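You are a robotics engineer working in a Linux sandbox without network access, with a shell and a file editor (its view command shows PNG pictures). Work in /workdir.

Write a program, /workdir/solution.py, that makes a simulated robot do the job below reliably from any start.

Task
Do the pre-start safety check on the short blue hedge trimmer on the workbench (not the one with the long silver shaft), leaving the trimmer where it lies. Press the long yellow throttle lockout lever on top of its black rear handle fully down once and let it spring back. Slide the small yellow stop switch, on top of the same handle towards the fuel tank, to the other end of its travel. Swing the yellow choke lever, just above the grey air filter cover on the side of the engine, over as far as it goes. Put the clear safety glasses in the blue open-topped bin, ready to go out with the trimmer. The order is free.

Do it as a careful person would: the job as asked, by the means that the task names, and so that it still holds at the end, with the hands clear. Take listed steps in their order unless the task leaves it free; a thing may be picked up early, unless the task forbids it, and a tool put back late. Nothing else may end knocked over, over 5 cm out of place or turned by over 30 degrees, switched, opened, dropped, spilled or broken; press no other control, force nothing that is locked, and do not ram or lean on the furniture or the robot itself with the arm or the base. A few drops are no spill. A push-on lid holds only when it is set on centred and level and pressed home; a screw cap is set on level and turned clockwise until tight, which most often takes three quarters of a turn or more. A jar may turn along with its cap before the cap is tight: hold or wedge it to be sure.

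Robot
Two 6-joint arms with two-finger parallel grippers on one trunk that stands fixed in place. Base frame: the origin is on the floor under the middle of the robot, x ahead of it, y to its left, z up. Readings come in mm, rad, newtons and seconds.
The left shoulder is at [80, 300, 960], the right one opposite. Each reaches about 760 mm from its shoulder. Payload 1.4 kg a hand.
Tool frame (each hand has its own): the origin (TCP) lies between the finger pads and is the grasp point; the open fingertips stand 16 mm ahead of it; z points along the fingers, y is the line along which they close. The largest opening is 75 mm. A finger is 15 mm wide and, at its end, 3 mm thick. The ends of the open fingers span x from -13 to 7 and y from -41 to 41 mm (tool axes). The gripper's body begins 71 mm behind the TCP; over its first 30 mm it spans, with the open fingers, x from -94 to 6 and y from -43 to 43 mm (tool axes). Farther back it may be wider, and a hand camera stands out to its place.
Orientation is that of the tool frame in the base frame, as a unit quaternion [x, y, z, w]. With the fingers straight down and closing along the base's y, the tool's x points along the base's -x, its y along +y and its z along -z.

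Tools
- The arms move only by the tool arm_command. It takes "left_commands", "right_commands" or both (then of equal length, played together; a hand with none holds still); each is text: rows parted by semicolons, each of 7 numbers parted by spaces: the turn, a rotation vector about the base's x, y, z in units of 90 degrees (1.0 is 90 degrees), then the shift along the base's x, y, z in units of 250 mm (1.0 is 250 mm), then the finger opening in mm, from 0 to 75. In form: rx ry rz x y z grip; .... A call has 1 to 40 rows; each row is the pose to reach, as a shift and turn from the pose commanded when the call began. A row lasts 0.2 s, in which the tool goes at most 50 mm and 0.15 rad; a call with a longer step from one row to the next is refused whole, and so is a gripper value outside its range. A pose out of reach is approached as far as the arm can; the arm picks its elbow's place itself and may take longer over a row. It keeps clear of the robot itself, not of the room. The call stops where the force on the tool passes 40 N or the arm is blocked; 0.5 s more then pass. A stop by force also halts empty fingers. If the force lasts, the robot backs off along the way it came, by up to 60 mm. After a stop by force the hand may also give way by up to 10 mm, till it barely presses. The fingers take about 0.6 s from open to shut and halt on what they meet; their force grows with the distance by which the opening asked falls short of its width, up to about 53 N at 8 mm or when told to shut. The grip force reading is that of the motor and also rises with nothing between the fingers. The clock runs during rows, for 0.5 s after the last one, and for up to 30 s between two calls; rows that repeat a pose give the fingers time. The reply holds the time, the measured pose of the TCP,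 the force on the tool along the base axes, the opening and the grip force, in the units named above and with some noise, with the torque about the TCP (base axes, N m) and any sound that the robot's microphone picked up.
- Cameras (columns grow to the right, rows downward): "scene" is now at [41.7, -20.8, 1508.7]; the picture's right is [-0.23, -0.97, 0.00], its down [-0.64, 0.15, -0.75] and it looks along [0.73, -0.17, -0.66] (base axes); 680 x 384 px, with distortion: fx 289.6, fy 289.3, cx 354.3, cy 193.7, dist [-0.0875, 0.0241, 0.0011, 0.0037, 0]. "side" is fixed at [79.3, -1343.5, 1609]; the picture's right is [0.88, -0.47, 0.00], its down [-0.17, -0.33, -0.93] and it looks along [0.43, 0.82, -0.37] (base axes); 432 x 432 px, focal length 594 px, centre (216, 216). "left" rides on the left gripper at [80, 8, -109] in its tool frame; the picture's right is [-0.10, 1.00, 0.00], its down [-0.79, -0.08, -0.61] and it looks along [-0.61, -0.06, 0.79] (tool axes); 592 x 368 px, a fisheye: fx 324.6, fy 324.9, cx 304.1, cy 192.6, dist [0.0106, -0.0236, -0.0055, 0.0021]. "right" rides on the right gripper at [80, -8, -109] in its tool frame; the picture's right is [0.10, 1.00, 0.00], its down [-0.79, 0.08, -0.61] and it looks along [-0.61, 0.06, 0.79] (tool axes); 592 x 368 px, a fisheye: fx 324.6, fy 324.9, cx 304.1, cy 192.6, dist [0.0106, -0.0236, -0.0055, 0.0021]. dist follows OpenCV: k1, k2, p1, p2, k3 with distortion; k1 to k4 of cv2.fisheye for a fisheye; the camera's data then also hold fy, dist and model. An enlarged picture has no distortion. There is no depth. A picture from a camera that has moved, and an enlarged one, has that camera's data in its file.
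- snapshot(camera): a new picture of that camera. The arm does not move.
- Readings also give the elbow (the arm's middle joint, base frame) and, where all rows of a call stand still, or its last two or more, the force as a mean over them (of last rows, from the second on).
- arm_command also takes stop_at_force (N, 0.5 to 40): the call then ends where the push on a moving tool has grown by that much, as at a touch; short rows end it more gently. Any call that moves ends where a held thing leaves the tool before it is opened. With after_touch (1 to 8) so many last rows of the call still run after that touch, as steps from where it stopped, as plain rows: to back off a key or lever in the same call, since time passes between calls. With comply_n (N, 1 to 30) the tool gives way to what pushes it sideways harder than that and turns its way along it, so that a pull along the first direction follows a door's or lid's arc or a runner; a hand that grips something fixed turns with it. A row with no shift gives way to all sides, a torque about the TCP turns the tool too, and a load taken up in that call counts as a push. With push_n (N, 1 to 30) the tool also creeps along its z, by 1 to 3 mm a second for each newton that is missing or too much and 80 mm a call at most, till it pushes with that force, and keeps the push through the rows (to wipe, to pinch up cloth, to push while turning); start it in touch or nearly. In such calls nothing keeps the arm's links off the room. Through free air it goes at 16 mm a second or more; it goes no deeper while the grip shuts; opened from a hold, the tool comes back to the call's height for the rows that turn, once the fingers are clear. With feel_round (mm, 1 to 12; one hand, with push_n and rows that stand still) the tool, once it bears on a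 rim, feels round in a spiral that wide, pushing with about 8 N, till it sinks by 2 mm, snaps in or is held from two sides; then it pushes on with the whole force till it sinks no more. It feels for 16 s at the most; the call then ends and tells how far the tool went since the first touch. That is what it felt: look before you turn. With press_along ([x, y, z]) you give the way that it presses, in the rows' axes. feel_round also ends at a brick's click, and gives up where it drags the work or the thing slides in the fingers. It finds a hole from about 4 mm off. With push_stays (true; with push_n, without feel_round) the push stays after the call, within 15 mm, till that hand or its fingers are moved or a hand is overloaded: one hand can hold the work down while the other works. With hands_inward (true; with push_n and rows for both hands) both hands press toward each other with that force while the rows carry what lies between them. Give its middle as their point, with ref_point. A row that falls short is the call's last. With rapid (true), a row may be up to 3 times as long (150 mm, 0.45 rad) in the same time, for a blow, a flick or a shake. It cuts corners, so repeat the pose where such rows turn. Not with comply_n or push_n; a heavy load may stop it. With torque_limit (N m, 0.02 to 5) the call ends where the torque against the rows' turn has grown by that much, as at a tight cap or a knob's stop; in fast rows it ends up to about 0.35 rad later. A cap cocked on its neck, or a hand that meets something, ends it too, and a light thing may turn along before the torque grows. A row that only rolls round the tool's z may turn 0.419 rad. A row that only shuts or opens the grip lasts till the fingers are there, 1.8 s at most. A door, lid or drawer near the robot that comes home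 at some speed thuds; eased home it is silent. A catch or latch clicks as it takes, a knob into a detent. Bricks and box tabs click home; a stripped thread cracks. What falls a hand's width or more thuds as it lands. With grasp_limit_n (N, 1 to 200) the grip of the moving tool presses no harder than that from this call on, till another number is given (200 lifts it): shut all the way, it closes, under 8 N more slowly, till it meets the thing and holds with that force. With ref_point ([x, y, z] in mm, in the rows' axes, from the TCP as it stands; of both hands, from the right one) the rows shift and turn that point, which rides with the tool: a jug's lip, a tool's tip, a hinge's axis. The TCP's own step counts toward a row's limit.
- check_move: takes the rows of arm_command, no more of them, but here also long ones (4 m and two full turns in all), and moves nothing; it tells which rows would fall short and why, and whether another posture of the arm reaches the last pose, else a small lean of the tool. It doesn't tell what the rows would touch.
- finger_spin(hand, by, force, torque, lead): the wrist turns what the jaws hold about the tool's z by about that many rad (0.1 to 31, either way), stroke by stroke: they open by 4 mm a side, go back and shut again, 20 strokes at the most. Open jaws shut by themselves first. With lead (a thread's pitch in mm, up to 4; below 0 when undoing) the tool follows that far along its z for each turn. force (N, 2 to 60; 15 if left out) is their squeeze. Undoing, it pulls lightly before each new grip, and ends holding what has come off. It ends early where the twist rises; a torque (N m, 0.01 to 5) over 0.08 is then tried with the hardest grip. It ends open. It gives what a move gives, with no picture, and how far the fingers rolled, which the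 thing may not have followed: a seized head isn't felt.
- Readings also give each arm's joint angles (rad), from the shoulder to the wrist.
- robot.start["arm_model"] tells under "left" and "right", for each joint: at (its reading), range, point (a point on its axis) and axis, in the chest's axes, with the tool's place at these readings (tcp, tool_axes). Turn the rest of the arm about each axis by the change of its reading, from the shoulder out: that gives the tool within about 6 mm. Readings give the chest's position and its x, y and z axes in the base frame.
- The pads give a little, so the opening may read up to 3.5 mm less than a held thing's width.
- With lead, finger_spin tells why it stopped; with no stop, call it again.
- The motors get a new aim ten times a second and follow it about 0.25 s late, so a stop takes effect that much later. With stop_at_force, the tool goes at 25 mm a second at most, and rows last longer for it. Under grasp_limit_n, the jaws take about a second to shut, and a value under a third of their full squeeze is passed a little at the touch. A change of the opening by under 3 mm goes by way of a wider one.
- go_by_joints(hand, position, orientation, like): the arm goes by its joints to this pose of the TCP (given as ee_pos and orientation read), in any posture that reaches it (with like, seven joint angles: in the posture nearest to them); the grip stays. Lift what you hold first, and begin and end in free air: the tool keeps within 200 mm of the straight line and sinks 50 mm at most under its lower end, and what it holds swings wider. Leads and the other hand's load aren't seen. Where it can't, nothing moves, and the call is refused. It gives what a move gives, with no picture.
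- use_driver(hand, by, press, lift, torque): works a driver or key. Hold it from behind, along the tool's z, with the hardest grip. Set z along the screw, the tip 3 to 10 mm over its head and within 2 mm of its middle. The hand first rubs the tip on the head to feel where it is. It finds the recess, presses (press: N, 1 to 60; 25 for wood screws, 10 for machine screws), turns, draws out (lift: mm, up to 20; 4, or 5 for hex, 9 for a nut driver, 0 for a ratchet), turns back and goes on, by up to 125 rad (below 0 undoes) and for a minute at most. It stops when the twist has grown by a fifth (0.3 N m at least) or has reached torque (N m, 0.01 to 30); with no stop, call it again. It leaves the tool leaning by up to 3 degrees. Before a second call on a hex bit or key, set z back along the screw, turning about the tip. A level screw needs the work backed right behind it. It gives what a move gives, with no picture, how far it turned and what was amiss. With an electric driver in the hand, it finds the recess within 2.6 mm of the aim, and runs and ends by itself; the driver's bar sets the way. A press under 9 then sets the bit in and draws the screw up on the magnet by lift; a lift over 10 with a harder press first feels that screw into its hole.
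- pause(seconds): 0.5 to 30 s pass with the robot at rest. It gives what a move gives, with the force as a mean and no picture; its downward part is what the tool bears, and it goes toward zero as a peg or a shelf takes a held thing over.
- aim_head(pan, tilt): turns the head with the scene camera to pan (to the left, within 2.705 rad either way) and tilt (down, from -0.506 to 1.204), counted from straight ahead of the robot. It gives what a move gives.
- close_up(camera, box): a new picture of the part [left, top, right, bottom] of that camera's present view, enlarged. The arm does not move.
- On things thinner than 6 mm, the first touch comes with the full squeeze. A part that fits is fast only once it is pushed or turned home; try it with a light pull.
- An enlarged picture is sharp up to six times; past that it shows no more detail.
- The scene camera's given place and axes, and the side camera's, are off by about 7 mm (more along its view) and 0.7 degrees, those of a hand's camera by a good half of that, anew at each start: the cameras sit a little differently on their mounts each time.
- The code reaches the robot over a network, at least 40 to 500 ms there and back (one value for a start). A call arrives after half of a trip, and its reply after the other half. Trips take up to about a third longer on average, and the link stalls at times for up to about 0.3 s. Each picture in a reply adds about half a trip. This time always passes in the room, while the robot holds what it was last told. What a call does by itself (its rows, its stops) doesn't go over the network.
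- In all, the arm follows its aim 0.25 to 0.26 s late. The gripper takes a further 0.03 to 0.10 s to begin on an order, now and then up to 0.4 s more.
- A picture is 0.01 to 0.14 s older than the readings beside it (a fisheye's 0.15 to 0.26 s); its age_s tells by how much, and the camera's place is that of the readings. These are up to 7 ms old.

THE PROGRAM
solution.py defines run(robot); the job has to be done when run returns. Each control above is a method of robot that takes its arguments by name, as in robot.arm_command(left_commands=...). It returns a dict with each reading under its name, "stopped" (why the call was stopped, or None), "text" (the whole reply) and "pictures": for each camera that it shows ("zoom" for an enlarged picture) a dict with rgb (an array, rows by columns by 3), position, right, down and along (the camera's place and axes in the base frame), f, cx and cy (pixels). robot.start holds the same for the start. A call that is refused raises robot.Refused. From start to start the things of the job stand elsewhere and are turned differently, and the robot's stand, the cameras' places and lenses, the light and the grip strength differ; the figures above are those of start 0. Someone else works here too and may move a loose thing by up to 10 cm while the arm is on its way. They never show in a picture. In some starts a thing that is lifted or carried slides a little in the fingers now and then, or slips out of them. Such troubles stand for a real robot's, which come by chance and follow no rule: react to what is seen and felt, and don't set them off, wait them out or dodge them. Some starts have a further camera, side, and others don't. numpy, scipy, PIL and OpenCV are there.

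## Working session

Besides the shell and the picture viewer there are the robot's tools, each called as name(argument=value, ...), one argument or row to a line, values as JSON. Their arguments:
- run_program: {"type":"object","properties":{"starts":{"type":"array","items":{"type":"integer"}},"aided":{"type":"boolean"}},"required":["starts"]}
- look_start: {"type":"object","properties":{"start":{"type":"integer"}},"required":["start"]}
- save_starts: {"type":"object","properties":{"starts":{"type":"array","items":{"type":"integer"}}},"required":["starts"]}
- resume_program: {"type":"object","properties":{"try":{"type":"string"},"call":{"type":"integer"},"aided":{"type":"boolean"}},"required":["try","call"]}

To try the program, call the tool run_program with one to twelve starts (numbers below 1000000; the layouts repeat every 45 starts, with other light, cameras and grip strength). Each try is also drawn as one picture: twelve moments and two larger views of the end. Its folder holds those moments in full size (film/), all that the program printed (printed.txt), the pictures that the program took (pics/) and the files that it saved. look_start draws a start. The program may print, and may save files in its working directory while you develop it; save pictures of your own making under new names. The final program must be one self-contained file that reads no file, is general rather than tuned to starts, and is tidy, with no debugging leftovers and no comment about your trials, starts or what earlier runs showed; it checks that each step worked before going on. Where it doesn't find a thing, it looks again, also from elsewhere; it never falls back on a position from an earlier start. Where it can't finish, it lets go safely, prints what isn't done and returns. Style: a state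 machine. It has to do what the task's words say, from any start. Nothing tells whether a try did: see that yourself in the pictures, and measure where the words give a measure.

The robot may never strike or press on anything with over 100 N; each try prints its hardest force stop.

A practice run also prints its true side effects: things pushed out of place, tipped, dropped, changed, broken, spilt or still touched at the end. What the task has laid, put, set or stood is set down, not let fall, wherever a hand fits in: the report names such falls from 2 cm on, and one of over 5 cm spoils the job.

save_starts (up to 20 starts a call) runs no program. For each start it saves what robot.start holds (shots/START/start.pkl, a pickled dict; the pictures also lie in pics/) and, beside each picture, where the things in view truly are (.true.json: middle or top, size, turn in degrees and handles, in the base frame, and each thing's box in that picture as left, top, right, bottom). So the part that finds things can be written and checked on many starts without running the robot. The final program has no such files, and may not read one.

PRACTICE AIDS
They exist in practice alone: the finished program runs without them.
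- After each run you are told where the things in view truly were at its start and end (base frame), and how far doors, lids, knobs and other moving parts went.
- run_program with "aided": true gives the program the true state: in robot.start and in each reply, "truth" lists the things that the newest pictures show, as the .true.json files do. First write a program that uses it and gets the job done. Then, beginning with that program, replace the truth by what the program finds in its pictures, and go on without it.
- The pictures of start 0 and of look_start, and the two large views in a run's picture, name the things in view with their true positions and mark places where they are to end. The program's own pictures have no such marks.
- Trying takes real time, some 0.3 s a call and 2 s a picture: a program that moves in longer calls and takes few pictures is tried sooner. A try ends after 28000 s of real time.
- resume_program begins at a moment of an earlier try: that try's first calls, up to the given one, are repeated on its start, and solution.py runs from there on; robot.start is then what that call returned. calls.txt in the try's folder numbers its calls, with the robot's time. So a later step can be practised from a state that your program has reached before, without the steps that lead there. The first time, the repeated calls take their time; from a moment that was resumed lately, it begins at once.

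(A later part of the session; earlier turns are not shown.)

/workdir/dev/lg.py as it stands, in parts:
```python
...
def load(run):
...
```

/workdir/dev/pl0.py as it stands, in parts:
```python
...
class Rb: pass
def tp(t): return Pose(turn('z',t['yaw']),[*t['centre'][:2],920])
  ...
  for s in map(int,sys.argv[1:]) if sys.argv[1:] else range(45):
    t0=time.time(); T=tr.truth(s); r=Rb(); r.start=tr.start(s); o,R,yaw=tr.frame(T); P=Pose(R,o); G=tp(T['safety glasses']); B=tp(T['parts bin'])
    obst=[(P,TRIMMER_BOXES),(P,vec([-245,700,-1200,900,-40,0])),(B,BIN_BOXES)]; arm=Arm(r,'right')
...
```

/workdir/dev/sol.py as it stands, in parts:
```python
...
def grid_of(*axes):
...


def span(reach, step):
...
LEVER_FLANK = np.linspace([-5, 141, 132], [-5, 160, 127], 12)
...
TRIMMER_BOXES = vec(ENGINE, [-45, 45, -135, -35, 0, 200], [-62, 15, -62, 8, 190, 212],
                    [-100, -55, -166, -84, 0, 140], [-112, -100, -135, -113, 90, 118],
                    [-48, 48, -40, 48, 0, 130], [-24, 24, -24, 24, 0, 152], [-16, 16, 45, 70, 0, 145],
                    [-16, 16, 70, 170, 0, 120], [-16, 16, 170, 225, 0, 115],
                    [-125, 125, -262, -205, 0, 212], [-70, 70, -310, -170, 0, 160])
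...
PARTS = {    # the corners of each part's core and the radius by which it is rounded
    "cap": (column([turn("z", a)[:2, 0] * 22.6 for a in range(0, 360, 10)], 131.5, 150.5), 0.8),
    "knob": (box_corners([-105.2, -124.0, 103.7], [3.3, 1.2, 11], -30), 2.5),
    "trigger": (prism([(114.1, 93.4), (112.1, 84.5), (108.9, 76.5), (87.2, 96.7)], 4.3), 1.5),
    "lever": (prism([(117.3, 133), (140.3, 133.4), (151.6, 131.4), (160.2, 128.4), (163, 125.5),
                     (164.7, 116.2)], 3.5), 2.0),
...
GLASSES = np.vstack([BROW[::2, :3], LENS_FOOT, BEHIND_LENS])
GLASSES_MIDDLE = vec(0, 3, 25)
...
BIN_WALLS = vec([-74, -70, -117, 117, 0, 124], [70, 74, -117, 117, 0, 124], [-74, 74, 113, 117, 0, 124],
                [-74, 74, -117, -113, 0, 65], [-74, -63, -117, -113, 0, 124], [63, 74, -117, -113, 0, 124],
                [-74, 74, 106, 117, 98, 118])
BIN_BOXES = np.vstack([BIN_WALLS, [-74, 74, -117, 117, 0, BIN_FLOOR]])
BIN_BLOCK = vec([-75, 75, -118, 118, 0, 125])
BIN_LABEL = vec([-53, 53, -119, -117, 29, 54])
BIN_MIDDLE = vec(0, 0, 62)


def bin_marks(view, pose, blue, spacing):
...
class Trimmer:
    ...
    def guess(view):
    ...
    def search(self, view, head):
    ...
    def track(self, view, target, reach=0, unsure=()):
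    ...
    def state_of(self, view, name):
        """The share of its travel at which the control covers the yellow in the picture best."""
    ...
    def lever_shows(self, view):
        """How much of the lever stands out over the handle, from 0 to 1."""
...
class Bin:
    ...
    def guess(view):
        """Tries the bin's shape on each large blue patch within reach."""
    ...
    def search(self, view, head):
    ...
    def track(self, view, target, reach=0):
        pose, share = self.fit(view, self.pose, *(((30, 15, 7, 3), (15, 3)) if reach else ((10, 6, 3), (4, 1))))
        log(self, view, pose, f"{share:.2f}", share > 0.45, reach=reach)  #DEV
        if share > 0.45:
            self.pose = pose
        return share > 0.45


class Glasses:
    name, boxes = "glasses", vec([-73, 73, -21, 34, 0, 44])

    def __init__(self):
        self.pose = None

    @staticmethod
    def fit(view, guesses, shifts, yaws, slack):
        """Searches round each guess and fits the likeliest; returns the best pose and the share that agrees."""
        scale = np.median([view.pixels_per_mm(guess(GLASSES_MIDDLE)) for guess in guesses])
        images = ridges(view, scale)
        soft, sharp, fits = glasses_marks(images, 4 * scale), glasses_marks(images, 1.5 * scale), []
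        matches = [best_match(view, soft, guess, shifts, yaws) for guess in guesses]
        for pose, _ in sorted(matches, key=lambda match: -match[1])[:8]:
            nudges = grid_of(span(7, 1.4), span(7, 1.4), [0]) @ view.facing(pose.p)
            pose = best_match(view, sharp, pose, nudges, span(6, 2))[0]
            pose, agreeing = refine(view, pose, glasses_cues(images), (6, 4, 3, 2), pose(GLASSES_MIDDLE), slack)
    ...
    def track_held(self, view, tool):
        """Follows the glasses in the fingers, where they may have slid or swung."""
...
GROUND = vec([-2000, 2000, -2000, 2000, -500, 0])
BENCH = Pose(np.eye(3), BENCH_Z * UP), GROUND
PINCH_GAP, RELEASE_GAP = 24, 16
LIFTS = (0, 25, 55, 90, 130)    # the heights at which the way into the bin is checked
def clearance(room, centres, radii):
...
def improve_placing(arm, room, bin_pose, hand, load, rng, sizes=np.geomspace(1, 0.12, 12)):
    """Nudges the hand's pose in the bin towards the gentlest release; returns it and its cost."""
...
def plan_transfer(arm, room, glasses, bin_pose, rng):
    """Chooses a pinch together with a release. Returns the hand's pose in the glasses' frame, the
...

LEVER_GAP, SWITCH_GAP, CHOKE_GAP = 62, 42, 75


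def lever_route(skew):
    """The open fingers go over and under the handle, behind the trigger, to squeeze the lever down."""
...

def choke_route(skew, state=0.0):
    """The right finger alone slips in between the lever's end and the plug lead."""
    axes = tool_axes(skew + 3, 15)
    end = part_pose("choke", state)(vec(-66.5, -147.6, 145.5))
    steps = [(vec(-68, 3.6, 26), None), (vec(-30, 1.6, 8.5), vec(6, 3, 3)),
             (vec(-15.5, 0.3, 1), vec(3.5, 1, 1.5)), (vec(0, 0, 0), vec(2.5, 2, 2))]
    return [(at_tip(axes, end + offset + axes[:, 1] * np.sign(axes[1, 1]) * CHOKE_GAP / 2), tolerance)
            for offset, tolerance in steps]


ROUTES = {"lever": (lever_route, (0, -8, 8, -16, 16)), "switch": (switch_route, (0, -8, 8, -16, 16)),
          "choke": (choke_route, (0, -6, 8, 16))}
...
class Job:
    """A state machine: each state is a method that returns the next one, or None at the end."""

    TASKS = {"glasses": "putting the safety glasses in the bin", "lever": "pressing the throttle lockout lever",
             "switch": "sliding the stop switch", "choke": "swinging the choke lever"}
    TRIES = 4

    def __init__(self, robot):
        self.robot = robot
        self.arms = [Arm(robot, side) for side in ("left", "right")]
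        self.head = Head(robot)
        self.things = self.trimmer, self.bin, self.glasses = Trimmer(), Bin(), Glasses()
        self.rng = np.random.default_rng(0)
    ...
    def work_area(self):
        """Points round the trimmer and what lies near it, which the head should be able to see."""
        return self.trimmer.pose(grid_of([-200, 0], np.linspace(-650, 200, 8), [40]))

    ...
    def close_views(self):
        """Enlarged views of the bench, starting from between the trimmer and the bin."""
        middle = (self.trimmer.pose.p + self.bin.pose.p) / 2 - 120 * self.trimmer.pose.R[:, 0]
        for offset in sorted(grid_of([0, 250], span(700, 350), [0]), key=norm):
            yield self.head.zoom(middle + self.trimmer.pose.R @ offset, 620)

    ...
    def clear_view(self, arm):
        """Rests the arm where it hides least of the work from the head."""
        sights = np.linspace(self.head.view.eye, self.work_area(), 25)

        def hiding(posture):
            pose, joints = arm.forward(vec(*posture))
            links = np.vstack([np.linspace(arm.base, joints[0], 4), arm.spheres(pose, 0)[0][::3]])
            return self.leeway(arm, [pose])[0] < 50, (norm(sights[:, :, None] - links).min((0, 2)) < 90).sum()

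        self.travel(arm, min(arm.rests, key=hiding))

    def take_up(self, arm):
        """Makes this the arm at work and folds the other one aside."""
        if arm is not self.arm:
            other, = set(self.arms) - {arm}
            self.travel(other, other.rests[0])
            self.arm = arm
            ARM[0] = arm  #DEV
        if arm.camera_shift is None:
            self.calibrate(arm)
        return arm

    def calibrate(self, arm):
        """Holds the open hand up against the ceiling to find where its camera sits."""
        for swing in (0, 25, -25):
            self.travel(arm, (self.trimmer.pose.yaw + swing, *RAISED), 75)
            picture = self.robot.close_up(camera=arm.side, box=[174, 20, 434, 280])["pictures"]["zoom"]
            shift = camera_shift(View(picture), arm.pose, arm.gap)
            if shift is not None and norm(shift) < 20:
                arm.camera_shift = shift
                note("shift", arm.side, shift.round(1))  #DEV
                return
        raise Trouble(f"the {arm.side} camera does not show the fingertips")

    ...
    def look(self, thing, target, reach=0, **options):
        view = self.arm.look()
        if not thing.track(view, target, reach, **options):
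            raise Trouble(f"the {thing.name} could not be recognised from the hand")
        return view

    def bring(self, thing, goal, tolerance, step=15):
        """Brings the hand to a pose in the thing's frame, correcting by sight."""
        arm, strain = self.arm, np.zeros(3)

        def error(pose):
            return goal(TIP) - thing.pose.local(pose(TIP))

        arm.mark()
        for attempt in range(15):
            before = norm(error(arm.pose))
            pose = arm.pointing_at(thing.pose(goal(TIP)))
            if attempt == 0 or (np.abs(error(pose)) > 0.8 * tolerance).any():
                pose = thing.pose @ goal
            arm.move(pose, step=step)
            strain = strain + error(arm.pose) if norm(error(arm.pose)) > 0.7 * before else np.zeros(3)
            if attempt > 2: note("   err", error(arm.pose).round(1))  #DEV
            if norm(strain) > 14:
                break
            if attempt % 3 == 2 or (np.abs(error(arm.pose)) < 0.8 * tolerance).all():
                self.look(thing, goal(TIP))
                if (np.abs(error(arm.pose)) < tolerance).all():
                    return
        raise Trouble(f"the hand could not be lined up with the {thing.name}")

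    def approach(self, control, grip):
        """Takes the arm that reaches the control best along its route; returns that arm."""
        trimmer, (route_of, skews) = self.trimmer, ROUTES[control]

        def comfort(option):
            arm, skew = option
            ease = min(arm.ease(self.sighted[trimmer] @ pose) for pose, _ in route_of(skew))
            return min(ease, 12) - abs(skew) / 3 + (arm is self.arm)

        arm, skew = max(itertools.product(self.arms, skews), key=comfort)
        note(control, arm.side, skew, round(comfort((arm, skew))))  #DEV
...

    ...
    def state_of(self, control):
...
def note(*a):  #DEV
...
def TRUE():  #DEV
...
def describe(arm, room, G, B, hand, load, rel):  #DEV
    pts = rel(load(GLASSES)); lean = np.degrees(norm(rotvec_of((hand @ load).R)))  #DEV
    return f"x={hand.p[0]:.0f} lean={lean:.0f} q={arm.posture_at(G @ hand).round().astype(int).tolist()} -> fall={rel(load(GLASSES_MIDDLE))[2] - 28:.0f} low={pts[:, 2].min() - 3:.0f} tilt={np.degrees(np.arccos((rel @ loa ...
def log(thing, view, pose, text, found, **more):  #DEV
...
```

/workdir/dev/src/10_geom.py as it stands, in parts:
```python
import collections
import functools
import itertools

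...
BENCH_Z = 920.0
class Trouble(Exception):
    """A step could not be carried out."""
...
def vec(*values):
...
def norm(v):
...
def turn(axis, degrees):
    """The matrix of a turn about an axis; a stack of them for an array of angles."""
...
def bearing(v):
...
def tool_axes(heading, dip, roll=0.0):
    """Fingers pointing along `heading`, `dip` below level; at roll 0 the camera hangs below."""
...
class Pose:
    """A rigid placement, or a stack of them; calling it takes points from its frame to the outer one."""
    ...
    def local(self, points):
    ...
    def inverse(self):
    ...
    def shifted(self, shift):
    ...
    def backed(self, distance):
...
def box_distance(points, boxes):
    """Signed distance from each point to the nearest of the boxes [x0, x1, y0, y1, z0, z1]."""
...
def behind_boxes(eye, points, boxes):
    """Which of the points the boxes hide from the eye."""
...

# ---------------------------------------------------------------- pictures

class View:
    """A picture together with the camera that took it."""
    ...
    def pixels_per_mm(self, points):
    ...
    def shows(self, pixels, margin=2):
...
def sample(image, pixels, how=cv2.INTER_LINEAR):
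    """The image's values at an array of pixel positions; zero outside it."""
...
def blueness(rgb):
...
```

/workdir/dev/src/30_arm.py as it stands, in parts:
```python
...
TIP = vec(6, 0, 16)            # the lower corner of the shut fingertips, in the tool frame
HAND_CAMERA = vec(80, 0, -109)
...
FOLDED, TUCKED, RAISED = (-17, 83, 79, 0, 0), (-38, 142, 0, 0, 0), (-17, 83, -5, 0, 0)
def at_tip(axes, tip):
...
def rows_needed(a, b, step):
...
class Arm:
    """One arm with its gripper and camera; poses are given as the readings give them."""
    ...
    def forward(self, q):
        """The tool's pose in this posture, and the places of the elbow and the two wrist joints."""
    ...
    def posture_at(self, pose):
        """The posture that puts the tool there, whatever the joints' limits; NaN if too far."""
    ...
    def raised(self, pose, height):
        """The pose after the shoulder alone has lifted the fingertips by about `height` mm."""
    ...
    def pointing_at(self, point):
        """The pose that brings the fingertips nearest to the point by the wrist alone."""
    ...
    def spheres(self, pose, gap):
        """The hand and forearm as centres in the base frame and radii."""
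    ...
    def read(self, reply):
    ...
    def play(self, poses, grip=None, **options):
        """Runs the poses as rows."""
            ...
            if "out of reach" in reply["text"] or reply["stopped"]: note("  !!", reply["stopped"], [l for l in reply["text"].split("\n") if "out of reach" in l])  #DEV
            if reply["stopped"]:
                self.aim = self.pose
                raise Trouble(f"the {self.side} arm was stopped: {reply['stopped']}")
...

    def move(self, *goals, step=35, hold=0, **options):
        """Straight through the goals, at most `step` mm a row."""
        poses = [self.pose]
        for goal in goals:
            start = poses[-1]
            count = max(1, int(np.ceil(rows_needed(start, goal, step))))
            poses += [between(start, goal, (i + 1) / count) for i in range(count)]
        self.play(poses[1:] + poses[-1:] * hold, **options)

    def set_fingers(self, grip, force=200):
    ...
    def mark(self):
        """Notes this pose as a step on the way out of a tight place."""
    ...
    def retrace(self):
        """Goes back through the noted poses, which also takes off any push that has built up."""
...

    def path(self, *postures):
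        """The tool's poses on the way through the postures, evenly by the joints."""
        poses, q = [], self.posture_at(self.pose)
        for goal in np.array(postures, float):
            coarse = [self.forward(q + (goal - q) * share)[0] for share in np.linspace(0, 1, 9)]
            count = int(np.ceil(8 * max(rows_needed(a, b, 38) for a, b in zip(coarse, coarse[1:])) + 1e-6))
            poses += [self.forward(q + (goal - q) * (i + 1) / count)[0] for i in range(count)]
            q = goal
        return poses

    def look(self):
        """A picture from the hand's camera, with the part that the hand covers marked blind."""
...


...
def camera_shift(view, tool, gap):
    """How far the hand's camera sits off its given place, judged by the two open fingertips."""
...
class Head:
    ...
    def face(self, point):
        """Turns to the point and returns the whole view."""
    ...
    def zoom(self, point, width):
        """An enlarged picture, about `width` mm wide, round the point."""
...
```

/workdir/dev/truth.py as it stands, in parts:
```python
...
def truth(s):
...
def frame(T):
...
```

```bash
cd /workdir/dev; cp -r src src_024; cat > src/50_job.py <<'E'


# ---------------------------------------------------------------- the job

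class Job:
    """A state machine: each state is a method that returns the next one, or None at the end."""

    TASKS = {"glasses": "putting the safety glasses in the bin", "lever": "pressing the throttle lockout lever",
             "switch": "sliding the stop switch", "choke": "swinging the choke lever"}
    TRIES = 5        # for each task
    PATIENCE = 16    # troubles in all

    def __init__(self, robot):
        self.robot = robot
        self.arms = [Arm(robot, side) for side in ("left", "right")]
        self.head = Head(robot)
        self.things = self.trimmer, self.bin, self.glasses = Trimmer(), Bin(), Glasses()
        self.rng = np.random.default_rng(0)
        self.done = dict.fromkeys(self.TASKS, False)
        self.tries, self.troubles = collections.Counter(), 0
        self.sighted = {}       # where each thing was found
        self.arm = None         # the arm at work
        self.load = None        # the glasses' pose in its tool frame, while it holds them
        self.taken_at = None    # where it picked them up
        self.release = None     # where in the bin's frame it is to let them go

    # ---- states

    def stow(self):
        """Brings the hands up from in front of the bench."""
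        self.trimmer.pose = self.trimmer.guess(self.head.view)
        for arm in self.arms:
            x, y, z = arm.pose.p
            arm.move(Pose(arm.pose.R, [x - 15, y, max(z, BENCH_Z + 90)]))
            arm.play(arm.path((arm.posture_at(arm.pose)[0], *FOLDED)))
        return self.survey

    def survey(self):
        """Rests the arms, finds the trimmer and reads how its switch and choke stand."""
        for arm in self.arms:
            self.clear_view(arm)
        self.arm = None
        self.head.face(self.work_area().mean(0))
        if not self.find(self.trimmer, self.wide_views()):
            raise Trouble("the trimmer could not be found")
        self.done.update({name: self.trimmer.states[name] > 0.88 for name in ("switch", "choke")})
        return self.next_task

    def next_task(self):
        states = {"glasses": self.find_glasses, "lever": self.press_lever,
                  "switch": self.slide_switch, "choke": self.swing_choke}
        for task, state in states.items():
            if not self.done[task] and self.tries[task] < self.TRIES:
                self.tries[task] += 1
                note("TASK", task, self.tries[task])  #DEV
                return state
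        return self.finish

    def find_glasses(self):
        self.glasses.pose = None
        if not self.find(self.bin, self.wide_views()):
            raise Trouble("the bin could not be found")
        if self.find(self.glasses, self.close_views()) and not self.bin.holds(self.glasses.pose(GLASSES_MIDDLE)):
            return self.pick_glasses
        return self.inspect_bin

    def pick_glasses(self):
        glasses, arm = self.glasses, self.take_up(self.arm_near(self.bin))
        hand, load, self.release = plan_transfer(arm, self.room(glasses), glasses.pose, self.bin.pose, self.rng)
        self.travel(arm, arm.posture_at(glasses.pose @ hand.backed(75)), PINCH_GAP)
        self.look(glasses, hand.p, 24)
        self.bring(glasses, hand.backed(35), vec(6, 3, 3))
        self.bring(glasses, hand, vec(5, 3, 3), step=10)
        arm.set_fingers(0, 15)
        note("gap", arm.gap)  #DEV
        if arm.gap < EMPTY_GAP:
            raise Trouble("the fingers missed the glasses")
        arm.trail, self.load, self.taken_at = [], load, arm.pose
        arm.move(arm.raised(arm.pose, 55), step=15)
        self.check_load(arm.look())
        return self.place_glasses

    def place_glasses(self):
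        arm, bin_ = self.arm, self.bin

        def goal(height):
            return arm.raised(bin_.pose @ self.release, height)

        def replan(size):
            room = [(bin_.pose, np.vstack([BIN_BOXES, GROUND])), (self.trimmer.pose, TRIMMER_BOXES)]
            self.release, cost = improve_placing(arm, room, bin_.pose, self.release, self.load, self.rng,
                                                 np.geomspace(size, 0.1, 10))
            note("replan", round(cost), describe(arm, room, None, bin_.pose, self.load.inverse(), self.load, self.release))  #DEV

        replan(0.7)
        self.travel(arm, arm.posture_at(goal(160)))
        self.check_load(self.look(bin_, BIN_MIDDLE, 30))
        replan(0.4)
        arm.move(goal(150), step=20)
        for height in (90, 45):
            arm.mark()
            arm.move(goal(height), step=15)
            view = arm.look()
            self.check_load(view)
            bin_.track(view, BIN_MIDDLE)
            replan(0.15)
        arm.mark()
        arm.move(goal(0), step=8)
        note("release", (self.release.p - bin_.pose.local(arm.pose.p)).round(1), arm.gap); bin_.track(arm.look(), BIN_MIDDLE); note(GLASSES_TRUE())  #DEV
        arm.set_fingers(RELEASE_GAP)
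        self.load, self.glasses.pose = None, None
        arm.retrace()
        return self.inspect_bin

    def inspect_bin(self):
        arm = self.take_up(self.arm_near(self.bin))
        poses = self.viewpoints(self.bin.pose(BIN_MIDDLE), range(30, 90, 8), (260, 320, 400), span(45, 15), span(90, 45))
        self.travel(arm, arm.posture_at(max(poses, key=lambda pose: self.bin.floor_seen(pose(HAND_CAMERA)))), 75)
        self.done["glasses"] = self.bin.shows_contents(self.look(self.bin, BIN_MIDDLE, 30))
        note(GLASSES_TRUE())  #DEV
        if not self.done["glasses"]:
            raise Trouble("the glasses are not seen in the bin")
        return self.next_task

    def press_lever(self):
        arm, trimmer = self.approach("lever", LEVER_GAP), self.trimmer
        for force in (12, 25):
            arm.set_fingers(0, force)
            self.done["lever"] = abs(arm.gap - HANDLE_GAP) < 4 and trimmer.lever_shows(arm.look()) < 0.25
            note("gap", arm.gap, self.done["lever"], TRUE())  #DEV
            if self.done["lever"]:
                break
        arm.set_fingers(LEVER_GAP)
        arm.retrace()
        if not self.done["lever"]:
            raise Trouble("the lockout lever did not go all the way down")
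        if trimmer.lever_shows(self.look(trimmer, LEVER_FLANK.mean(0), 8)) < 0.5:
            raise Trouble("the lockout lever was not seen to spring back")
        return self.next_task

    def slide_switch(self):
        arm, trimmer = self.approach("switch", SWITCH_GAP), self.trimmer
        arm.set_fingers(0, 10)
        note("gap", arm.gap)  #DEV
        arm.set_fingers(SWITCH_GAP - 6)
        arm.retrace()
        view = self.look(trimmer, PARTS["switch"][0].mean(0), 8, unsure=["switch"])
        trimmer.states["switch"] = trimmer.state_of(view, "switch")
        self.done["switch"] = trimmer.states["switch"] > 0.8
        if not self.done["switch"]:
            raise Trouble("the stop switch did not go all the way")
        return self.next_task

    def swing_choke(self):
        arm = self.approach("choke", CHOKE_GAP)
        del arm.trail[1:]    # straight out afterwards, so as not to brush the lever back
        for push in CHOKE_PUSHES:
            arm.move(arm.pose.shifted(self.trimmer.pose.R @ push), step=6)
            note("  push", self.trimmer.pose.local(arm.pose(TIP)).round(), arm.force.round(), *(TRUE().values() if PEEK(self) else ()))  #DEV
        arm.retrace()
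        return self.survey

    def recover(self):
        """Lets go safely and backs away."""
        if self.arm:
            if not self.load and self.arm.grip == 0:
                self.arm.set_fingers(min(75, self.arm.gap + 18))
            self.arm.retrace()
            if self.load:
                self.put_back()
        return self.survey if self.troubles < self.PATIENCE else self.finish

    def finish(self):
        if self.arm:
            self.travel(self.arm, self.arm.rests[0])
        return None

    def state_after(self, trouble):
        print(f"Trouble: {trouble}.")
        note("TROUBLE", trouble)  #DEV
        self.troubles += 1
        return self.recover if self.troubles < self.PATIENCE + 3 else None

    def report(self):
        undone = [words for task, words in self.TASKS.items() if not self.done[task]]
        print(f"Not done: {'; '.join(undone)}." if undone else "The whole job is done.")

    # ---- looking round

    def find(self, thing, views):
        if any(thing.search(view, self.head) for view in views):
            self.sighted[thing] = thing.pose
            return True
        return False

    def work_area(self):
        """Points round the trimmer and what lies near it, which the head should be able to see."""
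        return self.trimmer.pose(grid_of([-200, 0], np.linspace(-650, 200, 8), [40]))

    def wide_views(self):
        yield self.head.view
        for heading in (0, -45, 45, -80, 80):
            yield self.head.face(turn("z", heading) @ [650, 0, BENCH_Z])

    def close_views(self):
        """Enlarged views of the bench, starting from between the trimmer and the bin."""
        middle = (self.trimmer.pose.p + self.bin.pose.p) / 2 - 120 * self.trimmer.pose.R[:, 0]
        for offset in sorted(grid_of([0, 250], span(700, 350), [0]), key=norm):
            yield self.head.zoom(middle + self.trimmer.pose.R @ offset, 620)

    def viewpoints(self, point, rises, distances, turns=(0,), rolls=(0,)):
        """Poses in free air and easy reach from which the hand's camera shows the point beyond the fingertips."""
        arm, (rise, distance, aside, roll) = self.arm, grid_of(rises, distances, turns, rolls).T
        sight = tool_axes(bearing(point - arm.base) + aside, rise, roll)
        axes = sight @ turn("y", 20)
        poses = Pose(axes, point - distance[:, None] * sight[:, :, 2] - axes @ HAND_CAMERA)
        poses = poses[(arm.ease(poses) > 8) & (self.leeways(arm, poses).min(0) > 45)]
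        if not len(poses.p):
            raise Trouble("there is no place for the hand to look from")
        return poses

    # ---- moving about

    def room(self, *without):
        return [BENCH] + [(thing.pose, thing.boxes) for thing in self.things
                          if thing.pose and thing not in without]

    def leeways(self, arm, poses):
        """How near the arm and its load come to each thing (rows) at each of the poses (columns)."""
        laden = arm is self.arm and self.load
        centres, radii = arm.spheres(poses, 0 if laden else max(arm.gap, 40))
        if laden:
            centres, radii = np.hstack([centres, poses(self.load(GLASSES))]), np.r_[radii, np.full(len(GLASSES), 2)]
        room = self.room(self.bin, self.glasses if laden else None)
        room += [(self.bin.pose, BIN_BLOCK)] if self.bin.pose else []
        return np.array([clearance([item], centres, radii) for item in room])

    def travel(self, arm, posture, grip=None):
        """To the posture, by that one of several ways which best keeps clear of things."""
        ends = np.array([arm.posture_at(arm.pose), posture], float)
        if not np.isfinite(ends).all():
            raise Trouble(f"the place is out of the {arm.side} arm's reach")
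        ways = [[*(ends - np.outer(lifts, np.eye(6)[1])), posture] for lifts in grid_of(*[[0, 8, 16, 28]] * 2)]
        if not self.load:
            ways += [[(ends[1, 0], *FOLDED), posture], [*[(swing, *FOLDED) for swing in ends[:, 0]], posture]]

        def cost(path):
            return (np.maximum(60 - self.leeways(arm, path), 0) ** 2).sum() + 60 * len(path.p)

        best = min((arm.path(*way) for way in ways), key=cost)
        note("  travel", arm.side, len(best.p), self.leeways(arm, best).min(1).round())  #DEV
        arm.play(best, grip)

    def clear_view(self, arm):
        """Rests the arm where it hides least of the work from the head."""
        sights = np.linspace(self.head.view.eye, self.work_area(), 25)

        def hiding(posture):
            pose, joints = arm.forward(vec(*posture))
            links = np.vstack([np.linspace(arm.base, joints[0], 4), arm.spheres(pose, 0)[0][::3]])
            return self.leeways(arm, pose).min() < 50, (norm(sights[:, :, None] - links).min((0, 2)) < 90).sum()

        self.rest(arm, min(arm.rests, key=hiding))

    def rest(self, arm, posture):
        if np.abs(arm.posture_at(arm.pose) - posture).max() > 5:
            self.travel(arm, posture)

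    def arm_near(self, thing):
        return min(self.arms, key=lambda arm: norm(thing.pose.p - arm.base))

    def take_up(self, arm):
        """Makes this the arm at work and folds the other one aside."""
        if arm is not self.arm:
            other, = set(self.arms) - {arm}
            self.rest(other, other.rests[0])
            self.arm = arm
            ARM[0] = arm  #DEV
        if arm.camera_shift is None:
            self.calibrate(arm)
        return arm

    def calibrate(self, arm):
        """Holds the open hand up against the ceiling to find where its camera sits."""
        for swing in (0, 25, -25):
            self.travel(arm, (self.trimmer.pose.yaw + swing, *RAISED), 75)
            picture = self.robot.close_up(camera=arm.side, box=[174, 20, 434, 280])["pictures"]["zoom"]
            shift = camera_shift(View(picture), arm.pose, arm.gap)
            note("shift", arm.side, shift if shift is None else shift.round(1))  #DEV
            if shift is not None and norm(shift) < 20:
                arm.camera_shift = shift
                return
        raise Trouble(f"the {arm.side} camera does not show the fingertips")

    # ---- working by the hand's camera

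    def look(self, thing, target, reach=0, **options):
        view = self.arm.look()
        if not thing.track(view, target, reach, **options):
            raise Trouble(f"the {thing.name} could not be recognised from the hand")
        return view

    def bring(self, thing, goal, tolerance, step=15):
        """Brings the hand to a pose in the thing's frame, correcting by sight."""
        arm, strain = self.arm, np.zeros(3)

        def error(pose):
            return goal(TIP) - thing.pose.local(pose(TIP))

        arm.mark()
        for attempt in range(15):
            before = norm(error(arm.pose))
            pose = arm.pointing_at(thing.pose(goal(TIP)))
            if attempt == 0 or (np.abs(error(pose)) > 0.8 * tolerance).any():
                pose = thing.pose @ goal
            arm.move(pose, step=step)
            strain = strain + error(arm.pose) if norm(error(arm.pose)) > 0.7 * before else np.zeros(3)
            if attempt > 2: note("   err", error(arm.pose).round(1))  #DEV
            if norm(strain) > 14:
                break
            if attempt % 3 == 2 or (np.abs(error(arm.pose)) < 0.8 * tolerance).all():
                self.look(thing, goal(TIP))
                if (np.abs(error(arm.pose)) < tolerance).all():
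                    return
        raise Trouble(f"the hand could not be lined up with the {thing.name}")

    def approach(self, control, grip):
        """Takes the arm that reaches the control best along its route; returns that arm."""
        trimmer, (route_of, skews) = self.trimmer, ROUTES[control]

        def comfort(option):
            arm, skew = option
            ease = min(arm.ease(self.sighted[trimmer] @ pose) for pose, _ in route_of(skew))
            return min(ease, 12) - abs(skew) / 3 + (arm is self.arm)

        arm, skew = max(itertools.product(self.arms, skews), key=comfort)
        note(control, arm.side, skew, round(comfort((arm, skew))))  #DEV
        route = route_of(skew)
        target = route[-1][0](TIP)
        if norm(self.take_up(arm).pose.p - trimmer.pose(target)) > 160:
            trimmer.pose, middle = self.sighted[trimmer], target * [1, 0.75, 0.85]
            poses = self.viewpoints(trimmer.pose(middle), (20, 10, 30), (330, 380, 290, 450))
            self.travel(arm, arm.posture_at(poses[0]), grip)
            self.look(trimmer, middle, 45)
        self.travel(arm, arm.posture_at(trimmer.pose @ route[0][0]), grip)
        self.look(trimmer, target, 15)
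        for pose, tolerance in route[1:]:
            self.bring(trimmer, pose, tolerance, step=max(6, min(15, norm(trimmer.pose(pose.p) - arm.pose.p) / 3)))
        return arm

    def check_load(self, view):
        """Makes sure that the glasses are still held, and sees how they sit in the fingers."""
        arm = self.arm
        note("  load", arm.gap, GLASSES_TRUE())  #DEV
        if arm.gap < EMPTY_GAP:
            self.load, self.glasses.pose = None, None
            raise Trouble("the glasses slipped out of the fingers")
        self.glasses.pose = arm.pose @ self.load
        hidden = behind_boxes(self.bin.pose.local(view.eye), self.bin.pose.local(self.glasses.pose(GLASSES)), BIN_BOXES)
        if hidden.mean() < 0.1 and self.glasses.track_held(view, arm.pose):
            self.load = arm.pose.inverse() @ self.glasses.pose

    def put_back(self):
        arm = self.arm
        if arm.gap > EMPTY_GAP:
            self.travel(arm, arm.posture_at(arm.raised(self.taken_at, 55)))
            with contextlib.suppress(Trouble):
                arm.move(arm.raised(self.taken_at, 3), step=10)
        arm.set_fingers(PINCH_GAP)
        self.load = None
        arm.move(arm.raised(arm.pose, 70), step=15)


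def run(robot):
    job = Job(robot)
    state = job.stow
    while state:
        try:
            state = state()
        except (Trouble, robot.Refused) as trouble:
            state = job.state_after(trouble)
    job.report()
E
python3 - <<'E'
def sub(path,a,b):
    path='/workdir/dev/src/'+path
    s=open(path).read(); assert s.count(a)==1,(path,a,s.count(a)); open(path,'w').write(s.replace(a,b))
sub('10_geom.py','import collections\n','import collections\nimport contextlib\n')
sub('38_plan.py','PINCH_GAP, RELEASE_GAP = 24, 16','PINCH_GAP, RELEASE_GAP, EMPTY_GAP = 24, 16, 1.2')
sub('39_controls.py','LEVER_GAP, SWITCH_GAP, CHOKE_GAP = 62, 42, 75\n','''LEVER_GAP, SWITCH_GAP, CHOKE_GAP = 62, 42, 75
HANDLE_GAP = 34    # with the fingers shut on the handle and the lever down
CHOKE_PUSHES = vec([0, 34, -1], *[[-3, 2, 0]] * 9)    # lean on the lever's end, then draw it outwards
''')
s=open('/workdir/dev/src/39_controls.py').read(); i=s.index('def choke_route'); j=s.index('ROUTES =')
s=s[:i]+'''def choke_route(skew):
    """The right finger alone slips in between the lever's end and the plug lead."""
    axes = tool_axes(skew + 3, 15)
    steps = [([-135, -144, 172], None), ([-97, -146, 154], vec(6, 3, 3)),
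             ([-82, -147.3, 146.5], vec(3.5, 1, 1.5)), ([-65.5, -147.6, 143.5], vec(2, 2, 1.5))]
    return [(at_tip(axes, tip + axes[:, 1] * np.sign(axes[1, 1]) * CHOKE_GAP / 2), tolerance)
            for tip, tolerance in steps]


'''+s[j:]
open('/workdir/dev/src/39_controls.py','w').write(s)
s=open('/workdir/dev/src/30_arm.py').read(); i=s.index('    def path('); j=s.index('    def look(')
s=s[:i]+'''    def path(self, *postures):
        """The tool's poses on the way through the postures, evenly by the joints."""
        q = [self.posture_at(self.pose)]
        for goal in np.array(postures, float):
            coarse = self.forward(np.linspace(q[-1], goal, 9))[0]
            count = 8 * max(rows_needed(coarse[i], coarse[i + 1], 38) for i in range(8))
            q += list(np.linspace(q[-1], goal, int(np.ceil(count - 1e-3)) + 1)[1:])
        return self.forward(np.array(q[1:] or q))[0]

'''+s[j:]
open('/workdir/dev/src/30_arm.py','w').write(s)
sub('30_arm.py','''        for goal in goals:
            start = poses[-1]
''','''        for goal in goals:
            if not np.isfinite(goal.p).all():
                raise Trouble(f"the place is out of the {self.side} arm's reach")
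            start = poses[-1]
''')
sub('30_arm.py','''            if reply["stopped"]:
                self.aim''','''            if "sound" in reply["text"].lower(): note("  ~~", [l for l in reply["text"].split("\\n") if "sound" in l.lower()])  #DEV
            if reply["stopped"]:
                self.aim''')
sub('35_find.py','''        if share > 0.45:
            self.pose = pose
        return share > 0.45
''','''        if share > 0.45:
            self.pose = pose
        return share > 0.45

    def holds(self, point):
        return box_distance(self.pose.local(point), BIN_BLOCK) < 0

    def floor_seen(self, eye):
        """How much of the space just over the floor can be seen from there."""
        return 1 - behind_boxes(self.pose.local(eye), BIN_INSIDE, BIN_WALLS).mean()

    def shows_contents(self, view):
        """Whether something pale lies inside, against the blue of the walls and the floor."""
        pixels = grid_of(*(np.arange(0, size, 2.0) for size in view.size))
        eye, rays = self.pose.local(view.eye), view.rays(pixels) @ self.pose.R
        inside = (behind_boxes(eye, eye + 900 * rays, vec([-62, 62, -105, 100, 0, 50]))
                  & ~behind_boxes(eye, eye + 900 * rays, BIN_LABEL + [-6, 6, -4, 0, -6, 6]))
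        pale = inside & view.shows(pixels) & (sample(blueness(view.rgb), pixels) < 0.3)
        note("  pale", round(4 * pale.sum() / view.pixels_per_mm(self.pose.p) ** 2), round(self.floor_seen(view.eye), 2))  #DEV
        return 4 * pale.sum() > 150 * view.pixels_per_mm(self.pose.p) ** 2
''')
sub('25_things.py','BIN_MIDDLE = vec(0, 0, 62)\n','BIN_MIDDLE = vec(0, 0, 62)\nBIN_INSIDE = grid_of(span(50, 25), span(90, 30), [25])\n')
s=open('/workdir/dev/src/90_dev.py').read()
s=s.replace('q={arm.posture_at(G @ hand).round().astype(int).tolist()}','q={G and arm.posture_at(G @ hand).round().astype(int).tolist()}')
s+='''def GLASSES_TRUE(): return [(t["centre"], t.get("yaw"), t.get("tilt"), t.get("foot_top_z")) for t in LAST["truth"] if t["name"] in ("safety glasses", "parts bin")]  #DEV
def PEEK(job): return "truth" in job.robot.start and job.arm.look()  #DEV
'''
open('/workdir/dev/src/90_dev.py','w').write(s)
E
./build.sh; cat > vp.py <<'E'
from pl0 import tr,Rb,tp,time
from sol import *
for s in range(45):
    T=tr.truth(s); r=Rb(); r.start=tr.start(s); o,R,yaw=tr.frame(T); j=Job(r); j.trimmer.pose=Pose(R,o); j.bin.pose=tp(T['parts bin']); j.arm=arm=j.arm_near(j.bin)
    t0=time.time(); poses=j.viewpoints(j.bin.pose(BIN_MIDDLE), range(30, 90, 8), (260, 320, 400), span(45, 15), span(90, 45))
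    b=max(poses,key=lambda p:j.bin.floor_seen(p(HAND_CAMERA)))
    print(s,len(poses.p),round(j.bin.floor_seen(b(HAND_CAMERA)),2),arm.posture_at(b).round().astype(int),end=' | ' if s%2==0 else '\n')
arm.play=lambda p,g:None; t0=time.time(); j.travel(arm,arm.posture_at(b)); print(time.time()-t0)
E
python3 vp.py
```

```text
0 38 1.0 [-42  34  47  62 -32  75] | 1 57 0.86 [-24  10  73  61 -19  91]
2 68 0.8 [  3   8  76  60  19 -91] | 3 41 1.0 [-2 -7 80 74  1 68]
4 57 0.86 [  9   9  74  61  19 -91] | 5 67 0.8 [-43   9  74  61 -19  91]
6 55 0.86 [-24  20  60  63 -18  92] | 7 57 0.86 [-37   9  69  70 -36 -99]
8 58 0.8 [ 13  10  72  61  19 -91] | 9 46 1.0 [  1   3  76  56  17 -93]
10 43 1.0 [-21  18  71  45 -17  93] | 11 53 1.0 [-23   4  69  76 -12  48]
12 72 0.83 [-12   9  70  66  22  90] | 13 58 0.86 [ 15  20  58  75  31 -70]
14 57 1.0 [-35   4  69  76 -11  48] | 15 57 0.6 [-92  16  65  62 -19  92]
16 59 1.0 [-18   6  67  74   1  69] | 17 59 1.0 [-22  10  63  77 -11  48]
18 64 0.8 [22 22 54 70 21 88] | 19 70 0.6 [-3  5 75 66 22 90]
20 69 0.6 [-14  11  68  66  22  89] | 21 57 1.0 [-30   3  71  74   1  69]
22 68 0.8 [-47   5  71  77 -21  88] | 23 21 0.71 [  0  29  41  64  15 -95]
24 41 0.4 [-24  24  63  47 -16  94] | 25 51 0.86 [-23  11  71  61 -19  91]
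26 56 1.0 [ -3 -13  90  59  19 -91] | 27 56 1.0 [-41  -5  95  59 -38  64]
28 42 0.4 [-17  24  64  47 -16  94] | 29 61 0.86 [-18   8  75  60 -19  91]
30 51 0.8 [17 25 47 72 33 94] | 31 32 0.6 [-24  31  54  51 -16  94]
32 52 0.86 [-16  22  57  64 -18  93] | 33 61 0.86 [-16   7  76  60 -19  91]
34 58 1.0 [ -4  10  80  55  35 -70] | 35 74 0.6 [-26   5  78  60 -20  90]
36 31 0.8 [-16  30  54  51 -16  94] | 37 54 1.0 [-20   4  72  77 -21  87]
38 57 1.0 [-24   6  69  77 -21  88] | 39 57 0.86 [-18   7  77  60 -20  91]
40 56 1.0 [ -2  13  60  75  -1 -69] | 41 56 0.86 [-24   0  83  60 -20  89]
42 56 1.0 [-34   3  70  76 -12  47] | 43 59 0.86 [-34  18  58  70 -34 -96]
44 46 0.4 [-18  21  67  46 -17  94] |   travel right 26 [-16. 201.  81.]
0.05921483039855957
```

run_program(
  starts=[2,5],
  aided=true,
)

```text
start 2: the program ran to its end; ended at 268 s after 186 calls; force stops 0; side effects: none; picture: runs/025_start2/film.png
truly, at the start (base frame, mm): short hedge trimmer throttle lockout lever middle [690.0, 310.0, 1046.0], turned to -0.0 degrees (shut 0.0, open 9.0); short hedge trimmer stop switch middle [690.0, 251.0, 1065.0], slid to -0.0 (shut 0.0, open 11.0); short hedge trimmer choke lever middle [628.0, 39.0, 1065.0], turned to 0.0 degrees (shut 0.0, open 45.0); safety glasses middle [541.0, -123.0, 941.0], turned 93.0 degrees; parts bin middle [599.0, -405.0, 982.0], turned -40.0 degrees; safety glasses left temple middle [510.0, -130.0, 947.0], turned to -0.0 degrees (shut 0.0, open 88.0); safety glasses right temple middle [517.0, -120.0, 947.0], turned to -0.0 degrees (shut 0.0, open 88.0); short hedge trimmer throttle trigger middle [690.0, 272.0, 1012.0], turned to -0.0 degrees (shut 0.0, open 22.0); short hedge trimmer primer bulb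 middle [632.0, 98.0, 995.0], slid to -0.0 (shut 0.0, open 6.0); short hedge trimmer filter cover knob middle [586.0, 45.0, 1023.0], turned to 0.0 degrees (shut 0.0, open 90.0); short hedge trimmer air filter cover middle [601.0, 45.0, 1024.0], turned to 0.0 degrees (shut 0.0, open 100.0); short hedge trimmer fuel cap middle [690.0, 170.0, 1062.0], turned -90.0 degrees; short hedge trimmer starter handle middle [645.0, 135.0, 1123.0], slid to -0.0 (shut 0.0, open 450.0); short hedge trimmer spark plug boot middle [655.0, -30.0, 1036.0], turned to -0.0 degrees (shut 0.0, open 38.0); short hedge trimmer middle [692.0, 126.0, 1024.0], turned -90.0 degrees
truly, at the end (base frame, mm): short hedge trimmer throttle lockout lever middle [691.0, 311.0, 1046.0], turned to -0.0 degrees (shut 0.0, open 9.0); short hedge trimmer stop switch middle [690.0, 240.0, 1067.0], slid to 11.0 (shut 0.0, open 11.0); short hedge trimmer choke lever middle [619.0, 47.0, 1065.0], turned to 45.0 degrees (shut 0.0, open 45.0); safety glasses middle [612.0, -412.0, 945.0], turned 55.0 degrees; parts bin middle [599.0, -405.0, 982.0], turned -39.0 degrees
truly, parts that move: short hedge trimmer throttle lockout lever turns from 0 (shut) to 9 (open) degrees: -0 at the start, -0 to 9 on the way, -0 at the end; short hedge trimmer stop switch slides from 0 (shut) to 11 (open) mm: -0 at the start, -0 to 11 on the way, 11 at the end; short hedge trimmer choke lever turns from 0 (shut) to 45 (open) degrees: 0 at the start, 0 to 45 on the way, 45 at the end; safety glasses left temple turns from 0 (shut) to 88 (open) degrees: -0 at the start, -0 to 1.7 on the way, 0.8 at the end; safety glasses right temple turns from 0 (shut) to 88 (open) degrees: -0 at the start, -0 to 0.5 on the way, 0.1 at the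 end; short hedge trimmer throttle trigger turns from 0 (shut) to 22 (open) degrees: -0 at the start, -0 to -0 on the way, -0 at the end; short hedge trimmer primer bulb slides from 0 (shut) to 6 (open) mm: -0 at the start, -0 to -0 on the way, -0 at the end; short hedge trimmer filter cover knob turns from 0 (shut) to 90 (open) degrees: 0 at the start, 0 to 0 on the way, 0 at the end
The whole job is done.

start 5: the program ran to its end; ended at 309 s after 284 calls; force stops 0; side effects: none; picture: runs/025_start5/film.png
truly, at the start (base frame, mm): short hedge trimmer throttle lockout lever middle [590.0, 172.0, 1046.0], turned to -0.0 degrees (shut 0.0, open 9.0); short hedge trimmer stop switch middle [590.0, 113.0, 1065.0], slid to -0.0 (shut 0.0, open 11.0); short hedge trimmer choke lever middle [528.0, -99.0, 1065.0], turned to 0.0 degrees (shut 0.0, open 45.0); safety glasses middle [410.0, -226.0, 941.0], turned -67.0 degrees; parts bin middle [545.0, -572.0, 982.0], turned -12.0 degrees; safety glasses right temple middle [433.0, -221.0, 947.0], turned to -0.0 degrees (shut 0.0, open 88.0); safety glasses left temple middle [436.0, -210.0, 947.0], turned to -0.0 degrees (shut 0.0, open 88.0); short hedge trimmer throttle trigger middle [590.0, 134.0, 1012.0], turned to -0.0 degrees (shut 0.0, open 22.0); short hedge trimmer spark plug boot middle [555.0, -168.0, 1036.0], turned to -0.0 degrees (shut 0.0, open 38.0); short hedge trimmer filter cover knob middle [486.0, -93.0, 1023.0], turned to 0.0 degrees (shut 0.0, open 90.0); short hedge trimmer air filter cover middle [501.0, -93.0, 1024.0], turned to 0.0 degrees (shut 0.0, open 100.0); short hedge trimmer primer bulb middle [532.0, -40.0, 995.0], slid to -0.0 (shut 0.0, open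 6.0); short hedge trimmer fuel cap middle [590.0, 32.0, 1062.0], turned -90.0 degrees; short hedge trimmer middle [592.0, -12.0, 1024.0], turned -90.0 degrees
truly, at the end (base frame, mm): short hedge trimmer throttle lockout lever middle [599.0, 177.0, 1046.0], turned to -0.0 degrees (shut 0.0, open 9.0); short hedge trimmer stop switch middle [595.0, 107.0, 1067.0], slid to 11.0 (shut 0.0, open 11.0); short hedge trimmer choke lever middle [514.0, -82.0, 1065.0], turned to 45.0 degrees (shut 0.0, open 45.0); safety glasses middle [573.0, -551.0, 945.0], turned 82.0 degrees; parts bin middle [545.0, -572.0, 982.0], turned -12.0 degrees
truly, parts that move: short hedge trimmer throttle lockout lever turns from 0 (shut) to 9 (open) degrees: -0 at the start, -0 to 9 on the way, -0 at the end; short hedge trimmer stop switch slides from 0 (shut) to 11 (open) mm: -0 at the start, -0 to 11 on the way, 11 at the end; short hedge trimmer choke lever turns from 0 (shut) to 45 (open) degrees: 0 at the start, 0 to 45 on the way, 45 at the end; safety glasses right temple turns from 0 (shut) to 88 (open) degrees: -0 at the start, -0 to 0.2 on the way, -0 at the end; safety glasses left temple turns from 0 (shut) to 88 (open) degrees: -0 at the start, -0 to 0.4 on the way, -0 at the end; short hedge trimmer throttle trigger turns from 0 (shut) to 22 (open) degrees: -0 at the start, -0 to -0 on the way, -0 at the end; short hedge trimmer spark plug boot turns from 0 (shut) to 38 (open) degrees: -0 at the start, -0 to -0 on the way, -0 at the end; short hedge trimmer filter cover knob turns from 0 (shut) to 90 (open) degrees: 0 at the start, 0 to 0 on the way, 0 at the end
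Not done: swinging the choke lever.
```

```bash
cd /workdir/runs; cat 025_start2/notes.txt | cut -c1-200 | grep -v "^   switch\|err" | head -90
```

```text
  travel left 11 [211. 303.]
  travel right 11 [211. 290.]
 L0 t 109/112 [677 165 914] 0 -0.0 -0.0 0.0
   choke 0.00 464 422 368 314 256 198 144
TASK glasses 1
 L1 b 0.80 [ 593 -410  919] -39
 L2 g 0.95 [ 535 -129  915] 94
 L3 g 0.90 [ 536 -129  914] 93
  travel right 17 [220. 299. 356. 217.]
shift right [ 6.1  1.6 -2.7]
plan 1186 10 [4, 4, 6, 4, 10, 49] x=-44 lean=0 q=[7, 32, 76, 44, -35, -46] -> fall=-1 low=2 tilt=7 clear=15 q=[-25, 39, 64, 44, -35, -50]
  travel right 19 [75. 75. 33. 36.]
 L4 g 0.87 j=10/3 tip=[-88  25  71] gap=24
 L5 g 0.87 j=3/1 tip=[-64   2  42] gap=24
 L6 g 0.81 j=2/0 tip=[-42 -15  20] gap=24
gap 5.0
  load 5.0 [([546.0, -123.0, 993.0], 88.0, 6, [968.0, 1018.0]), ([599.0, -405.0, 982.0], -40.0, 0, [920.0, 1045.0])]
 L7 g 0.51 j=1/3 tip=[-38 -13  18] gap=5
replan 0 x=-44 lean=0 q=None -> fall=-0 low=2 tilt=8 clear=14 q=[-22, 37, 69, 34, -26, -39]
  travel right 19 [ 82. -12.  23.]
 L8 b 0.93 j=8/4 tip=[ 20 -35 174] gap=5
  load 5.0 [([598.0, -417.0, 1095.0], 51.0, 24, [1066.0, 1124.0]), ([599.0, -405.0, 982.0], -40.0, 0, [920.0, 1045.0])]
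 L9 g 0.72 j=2/2 tip=[-38 -13  16] gap=5
replan 0 x=-43 lean=0 q=None -> fall=-0 low=2 tilt=9 clear=14 q=[-22, 38, 68, 34, -32, -43]
  load 5.0 [([612.0, -412.0, 1031.0], 57.0, 18, [1004.0, 1058.0]), ([599.0, -405.0, 982.0], -40.0, 0, [920.0, 1045.0])]
 L10 g 0.64 j=1/0 tip=[-37 -13  16] gap=5
 L11 b 0.73 j=5/1 tip=[ 35 -27 110] gap=5
replan 0 x=-43 lean=0 q=None -> fall=-0 low=2 tilt=10 clear=17 q=[-22, 35, 73, 30, -31, -41]
  load 5.0 [([612.0, -415.0, 988.0], 55.0, 15, [961.0, 1014.0]), ([599.0, -405.0, 982.0], -40.0, 0, [920.0, 1045.0])]
 L12 g 0.67 j=1/1 tip=[-37 -14  15] gap=5
 L13 b 0.47 j=4/1 tip=[ 40 -29  69] gap=5
replan 0 x=-43 lean=0 q=None -> fall=-1 low=2 tilt=10 clear=15 q=[-23, 35, 75, 29, -33, -39]
release [-1.9 -0.9 -9.4] 5.0
 L14 b 0.67 j=9/2 tip=[ 30 -33  24] gap=5
[([611.0, -412.0, 951.0], 54.0, 10, [924.0, 977.0]), ([599.0, -405.0, 982.0], -39.0, 0, [920.0, 1045.0])]
  travel right 9 [174. 268.  52.]
 L15 b 0.62 j=16/5 tip=[ -62 -120  183] gap=75
  pale 1559 0.86
[([612.0, -412.0, 945.0], 55.0, 0, [924.0, 967.0]), ([599.0, -405.0, 982.0], -39.0, 0, [920.0, 1045.0])]
TASK lever 1
lever left 0 12
  travel right 21 [180. 309.  50.]
  travel left 17 [218. 302. 652.]
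shift left [-2.3  3.9  4.1]
  travel left 11 [182. 116. 525.]
 L16 t 102/116 j=20/2 tip=[-189  115  191] gap=62 -0.0 -0.0 0.0 -0.0
  travel left 16 [ 54.  51. 483.]
 L17 t 46/49 j=6/1 tip=[-69 144 107] gap=62 -0.0 -0.0 0.0 -0.0
 L18 t 43/48 j=4/1 tip=[-27 145 111] gap=62 -0.0 -0.0 0.0 -0.0
 L19 t 42/46 j=1/0 tip=[-28 149 112] gap=62 -0.0 -0.0 0.0 -0.0
 L20 t 32/34 j=1/1 tip=[  2 150 111] gap=62 -0.0 -0.0 0.0 -0.0
gap 35.2 True {'lockout': 9.0, 'stop': -0.0, 'choke': 0.0, 'throttle': -0.0}
 L21 t 54/58 j=6/1 tip=[-71 145 105] gap=62 -0.0 0.0 0.0 -0.0
TASK switch 1
switch left 0 13
  travel left 18 [ 84.  28. 443.]
 L22 t 68/81 j=4/1 tip=[-62  68 161] gap=42 -0.0 0.0 0.0 -0.0
 L23 t 47/55 j=5/1 tip=[  2  67 151] gap=42 -0.0 0.0 0.0 -0.0
 L24 t 46/52 j=0/0 tip=[  3  71 153] gap=42 -0.0 0.0 0.0 -0.0
 L25 t 43/50 j=1/0 tip=[  4  73 140] gap=42 -0.0 0.0 0.0 -0.0
gap 18.3
 L26 t 73/77 j=4/1 tip=[-60  67 166] gap=36 -0.0 11.0 0.0 -0.0
TASK choke 1
choke left 0 13
  travel left 13 [117.  32. 437.]
 L27 t 102/110 j=18/3 tip=[-242  -25  217] gap=75 -0.0 11.0 0.0 -0.0
  travel left 6 [104.  49. 299.]
 L28 t 80/88 j=9/2 tip=[-144 -111  171] gap=75 -0.0 11.0 0.0 -0.0
 L29 t 62/70 j=3/1 tip=[-102 -112  152] gap=75 -0.0 11.0 0.0 -0.0
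 L30 t 61/69 j=1/0 tip=[-101 -109  156] gap=75 -0.0 11.0 0.0 -0.0
 L31 t 58/67 j=0/0 tip=[ -85 -110  146] gap=75 -0.0 11.0 0.0 -0.0
 L32 t 48/52 j=0/0 tip=[ -67 -110  144] gap=75 -0.0 11.0 0.0 -0.0
  push [ -69. -106.  143.] [ 6. -7.  2.] -0.0 11.0 4.4 -0.0
  push [ -72. -105.  144.] [ 4. -7.  1.] -0.0 11.0 8.5 -0.0
  push [ -75. -103.  145.] [ 8. -9.  2.] -0.0 11.0 16.0 -0.0
  push [ -78. -101.  144.] [ 4. -7.  3.] -0.0 11.0 21.9 -0.0
  push [-82. -99. 145.] [ 6. -9.  2.] -0.0 11.0 27.8 -0.0
  push [-85. -95. 145.] [ 3. -5.  1.] -0.0 11.0 36.3 -0.0
  push [-88. -91. 144.] [ 2. -5.  2.] -0.0 11.0 43.4 -0.0
  push [-90. -89. 145.] [ 6. -7.  2.] -0.0 11.0 45.0 -0.0
  push [-92. -85. 144.] [ 3. -5.  1.] -0.0 11.0 45.0 -0.0
  push [-91. -63. 141.] [ 7. -5.  2.] -0.0 11.0 45.0 -0.0
  travel left 26 [123.  57. 308.]
 L33 t 105/110 [678 165 915] 0 -0.0 11.0 45.0
   choke 0.75 324 375 426 477 499 491 419
TASK choke 2
choke left 0 12
  travel left 18 [212. 142. 427.]
 L34 t 98/110 j=18/3 tip=[-237  -30  213] gap=75 -0.0 11.0 45.0 -0.0
  travel left 6 [104.  49. 301.]
```

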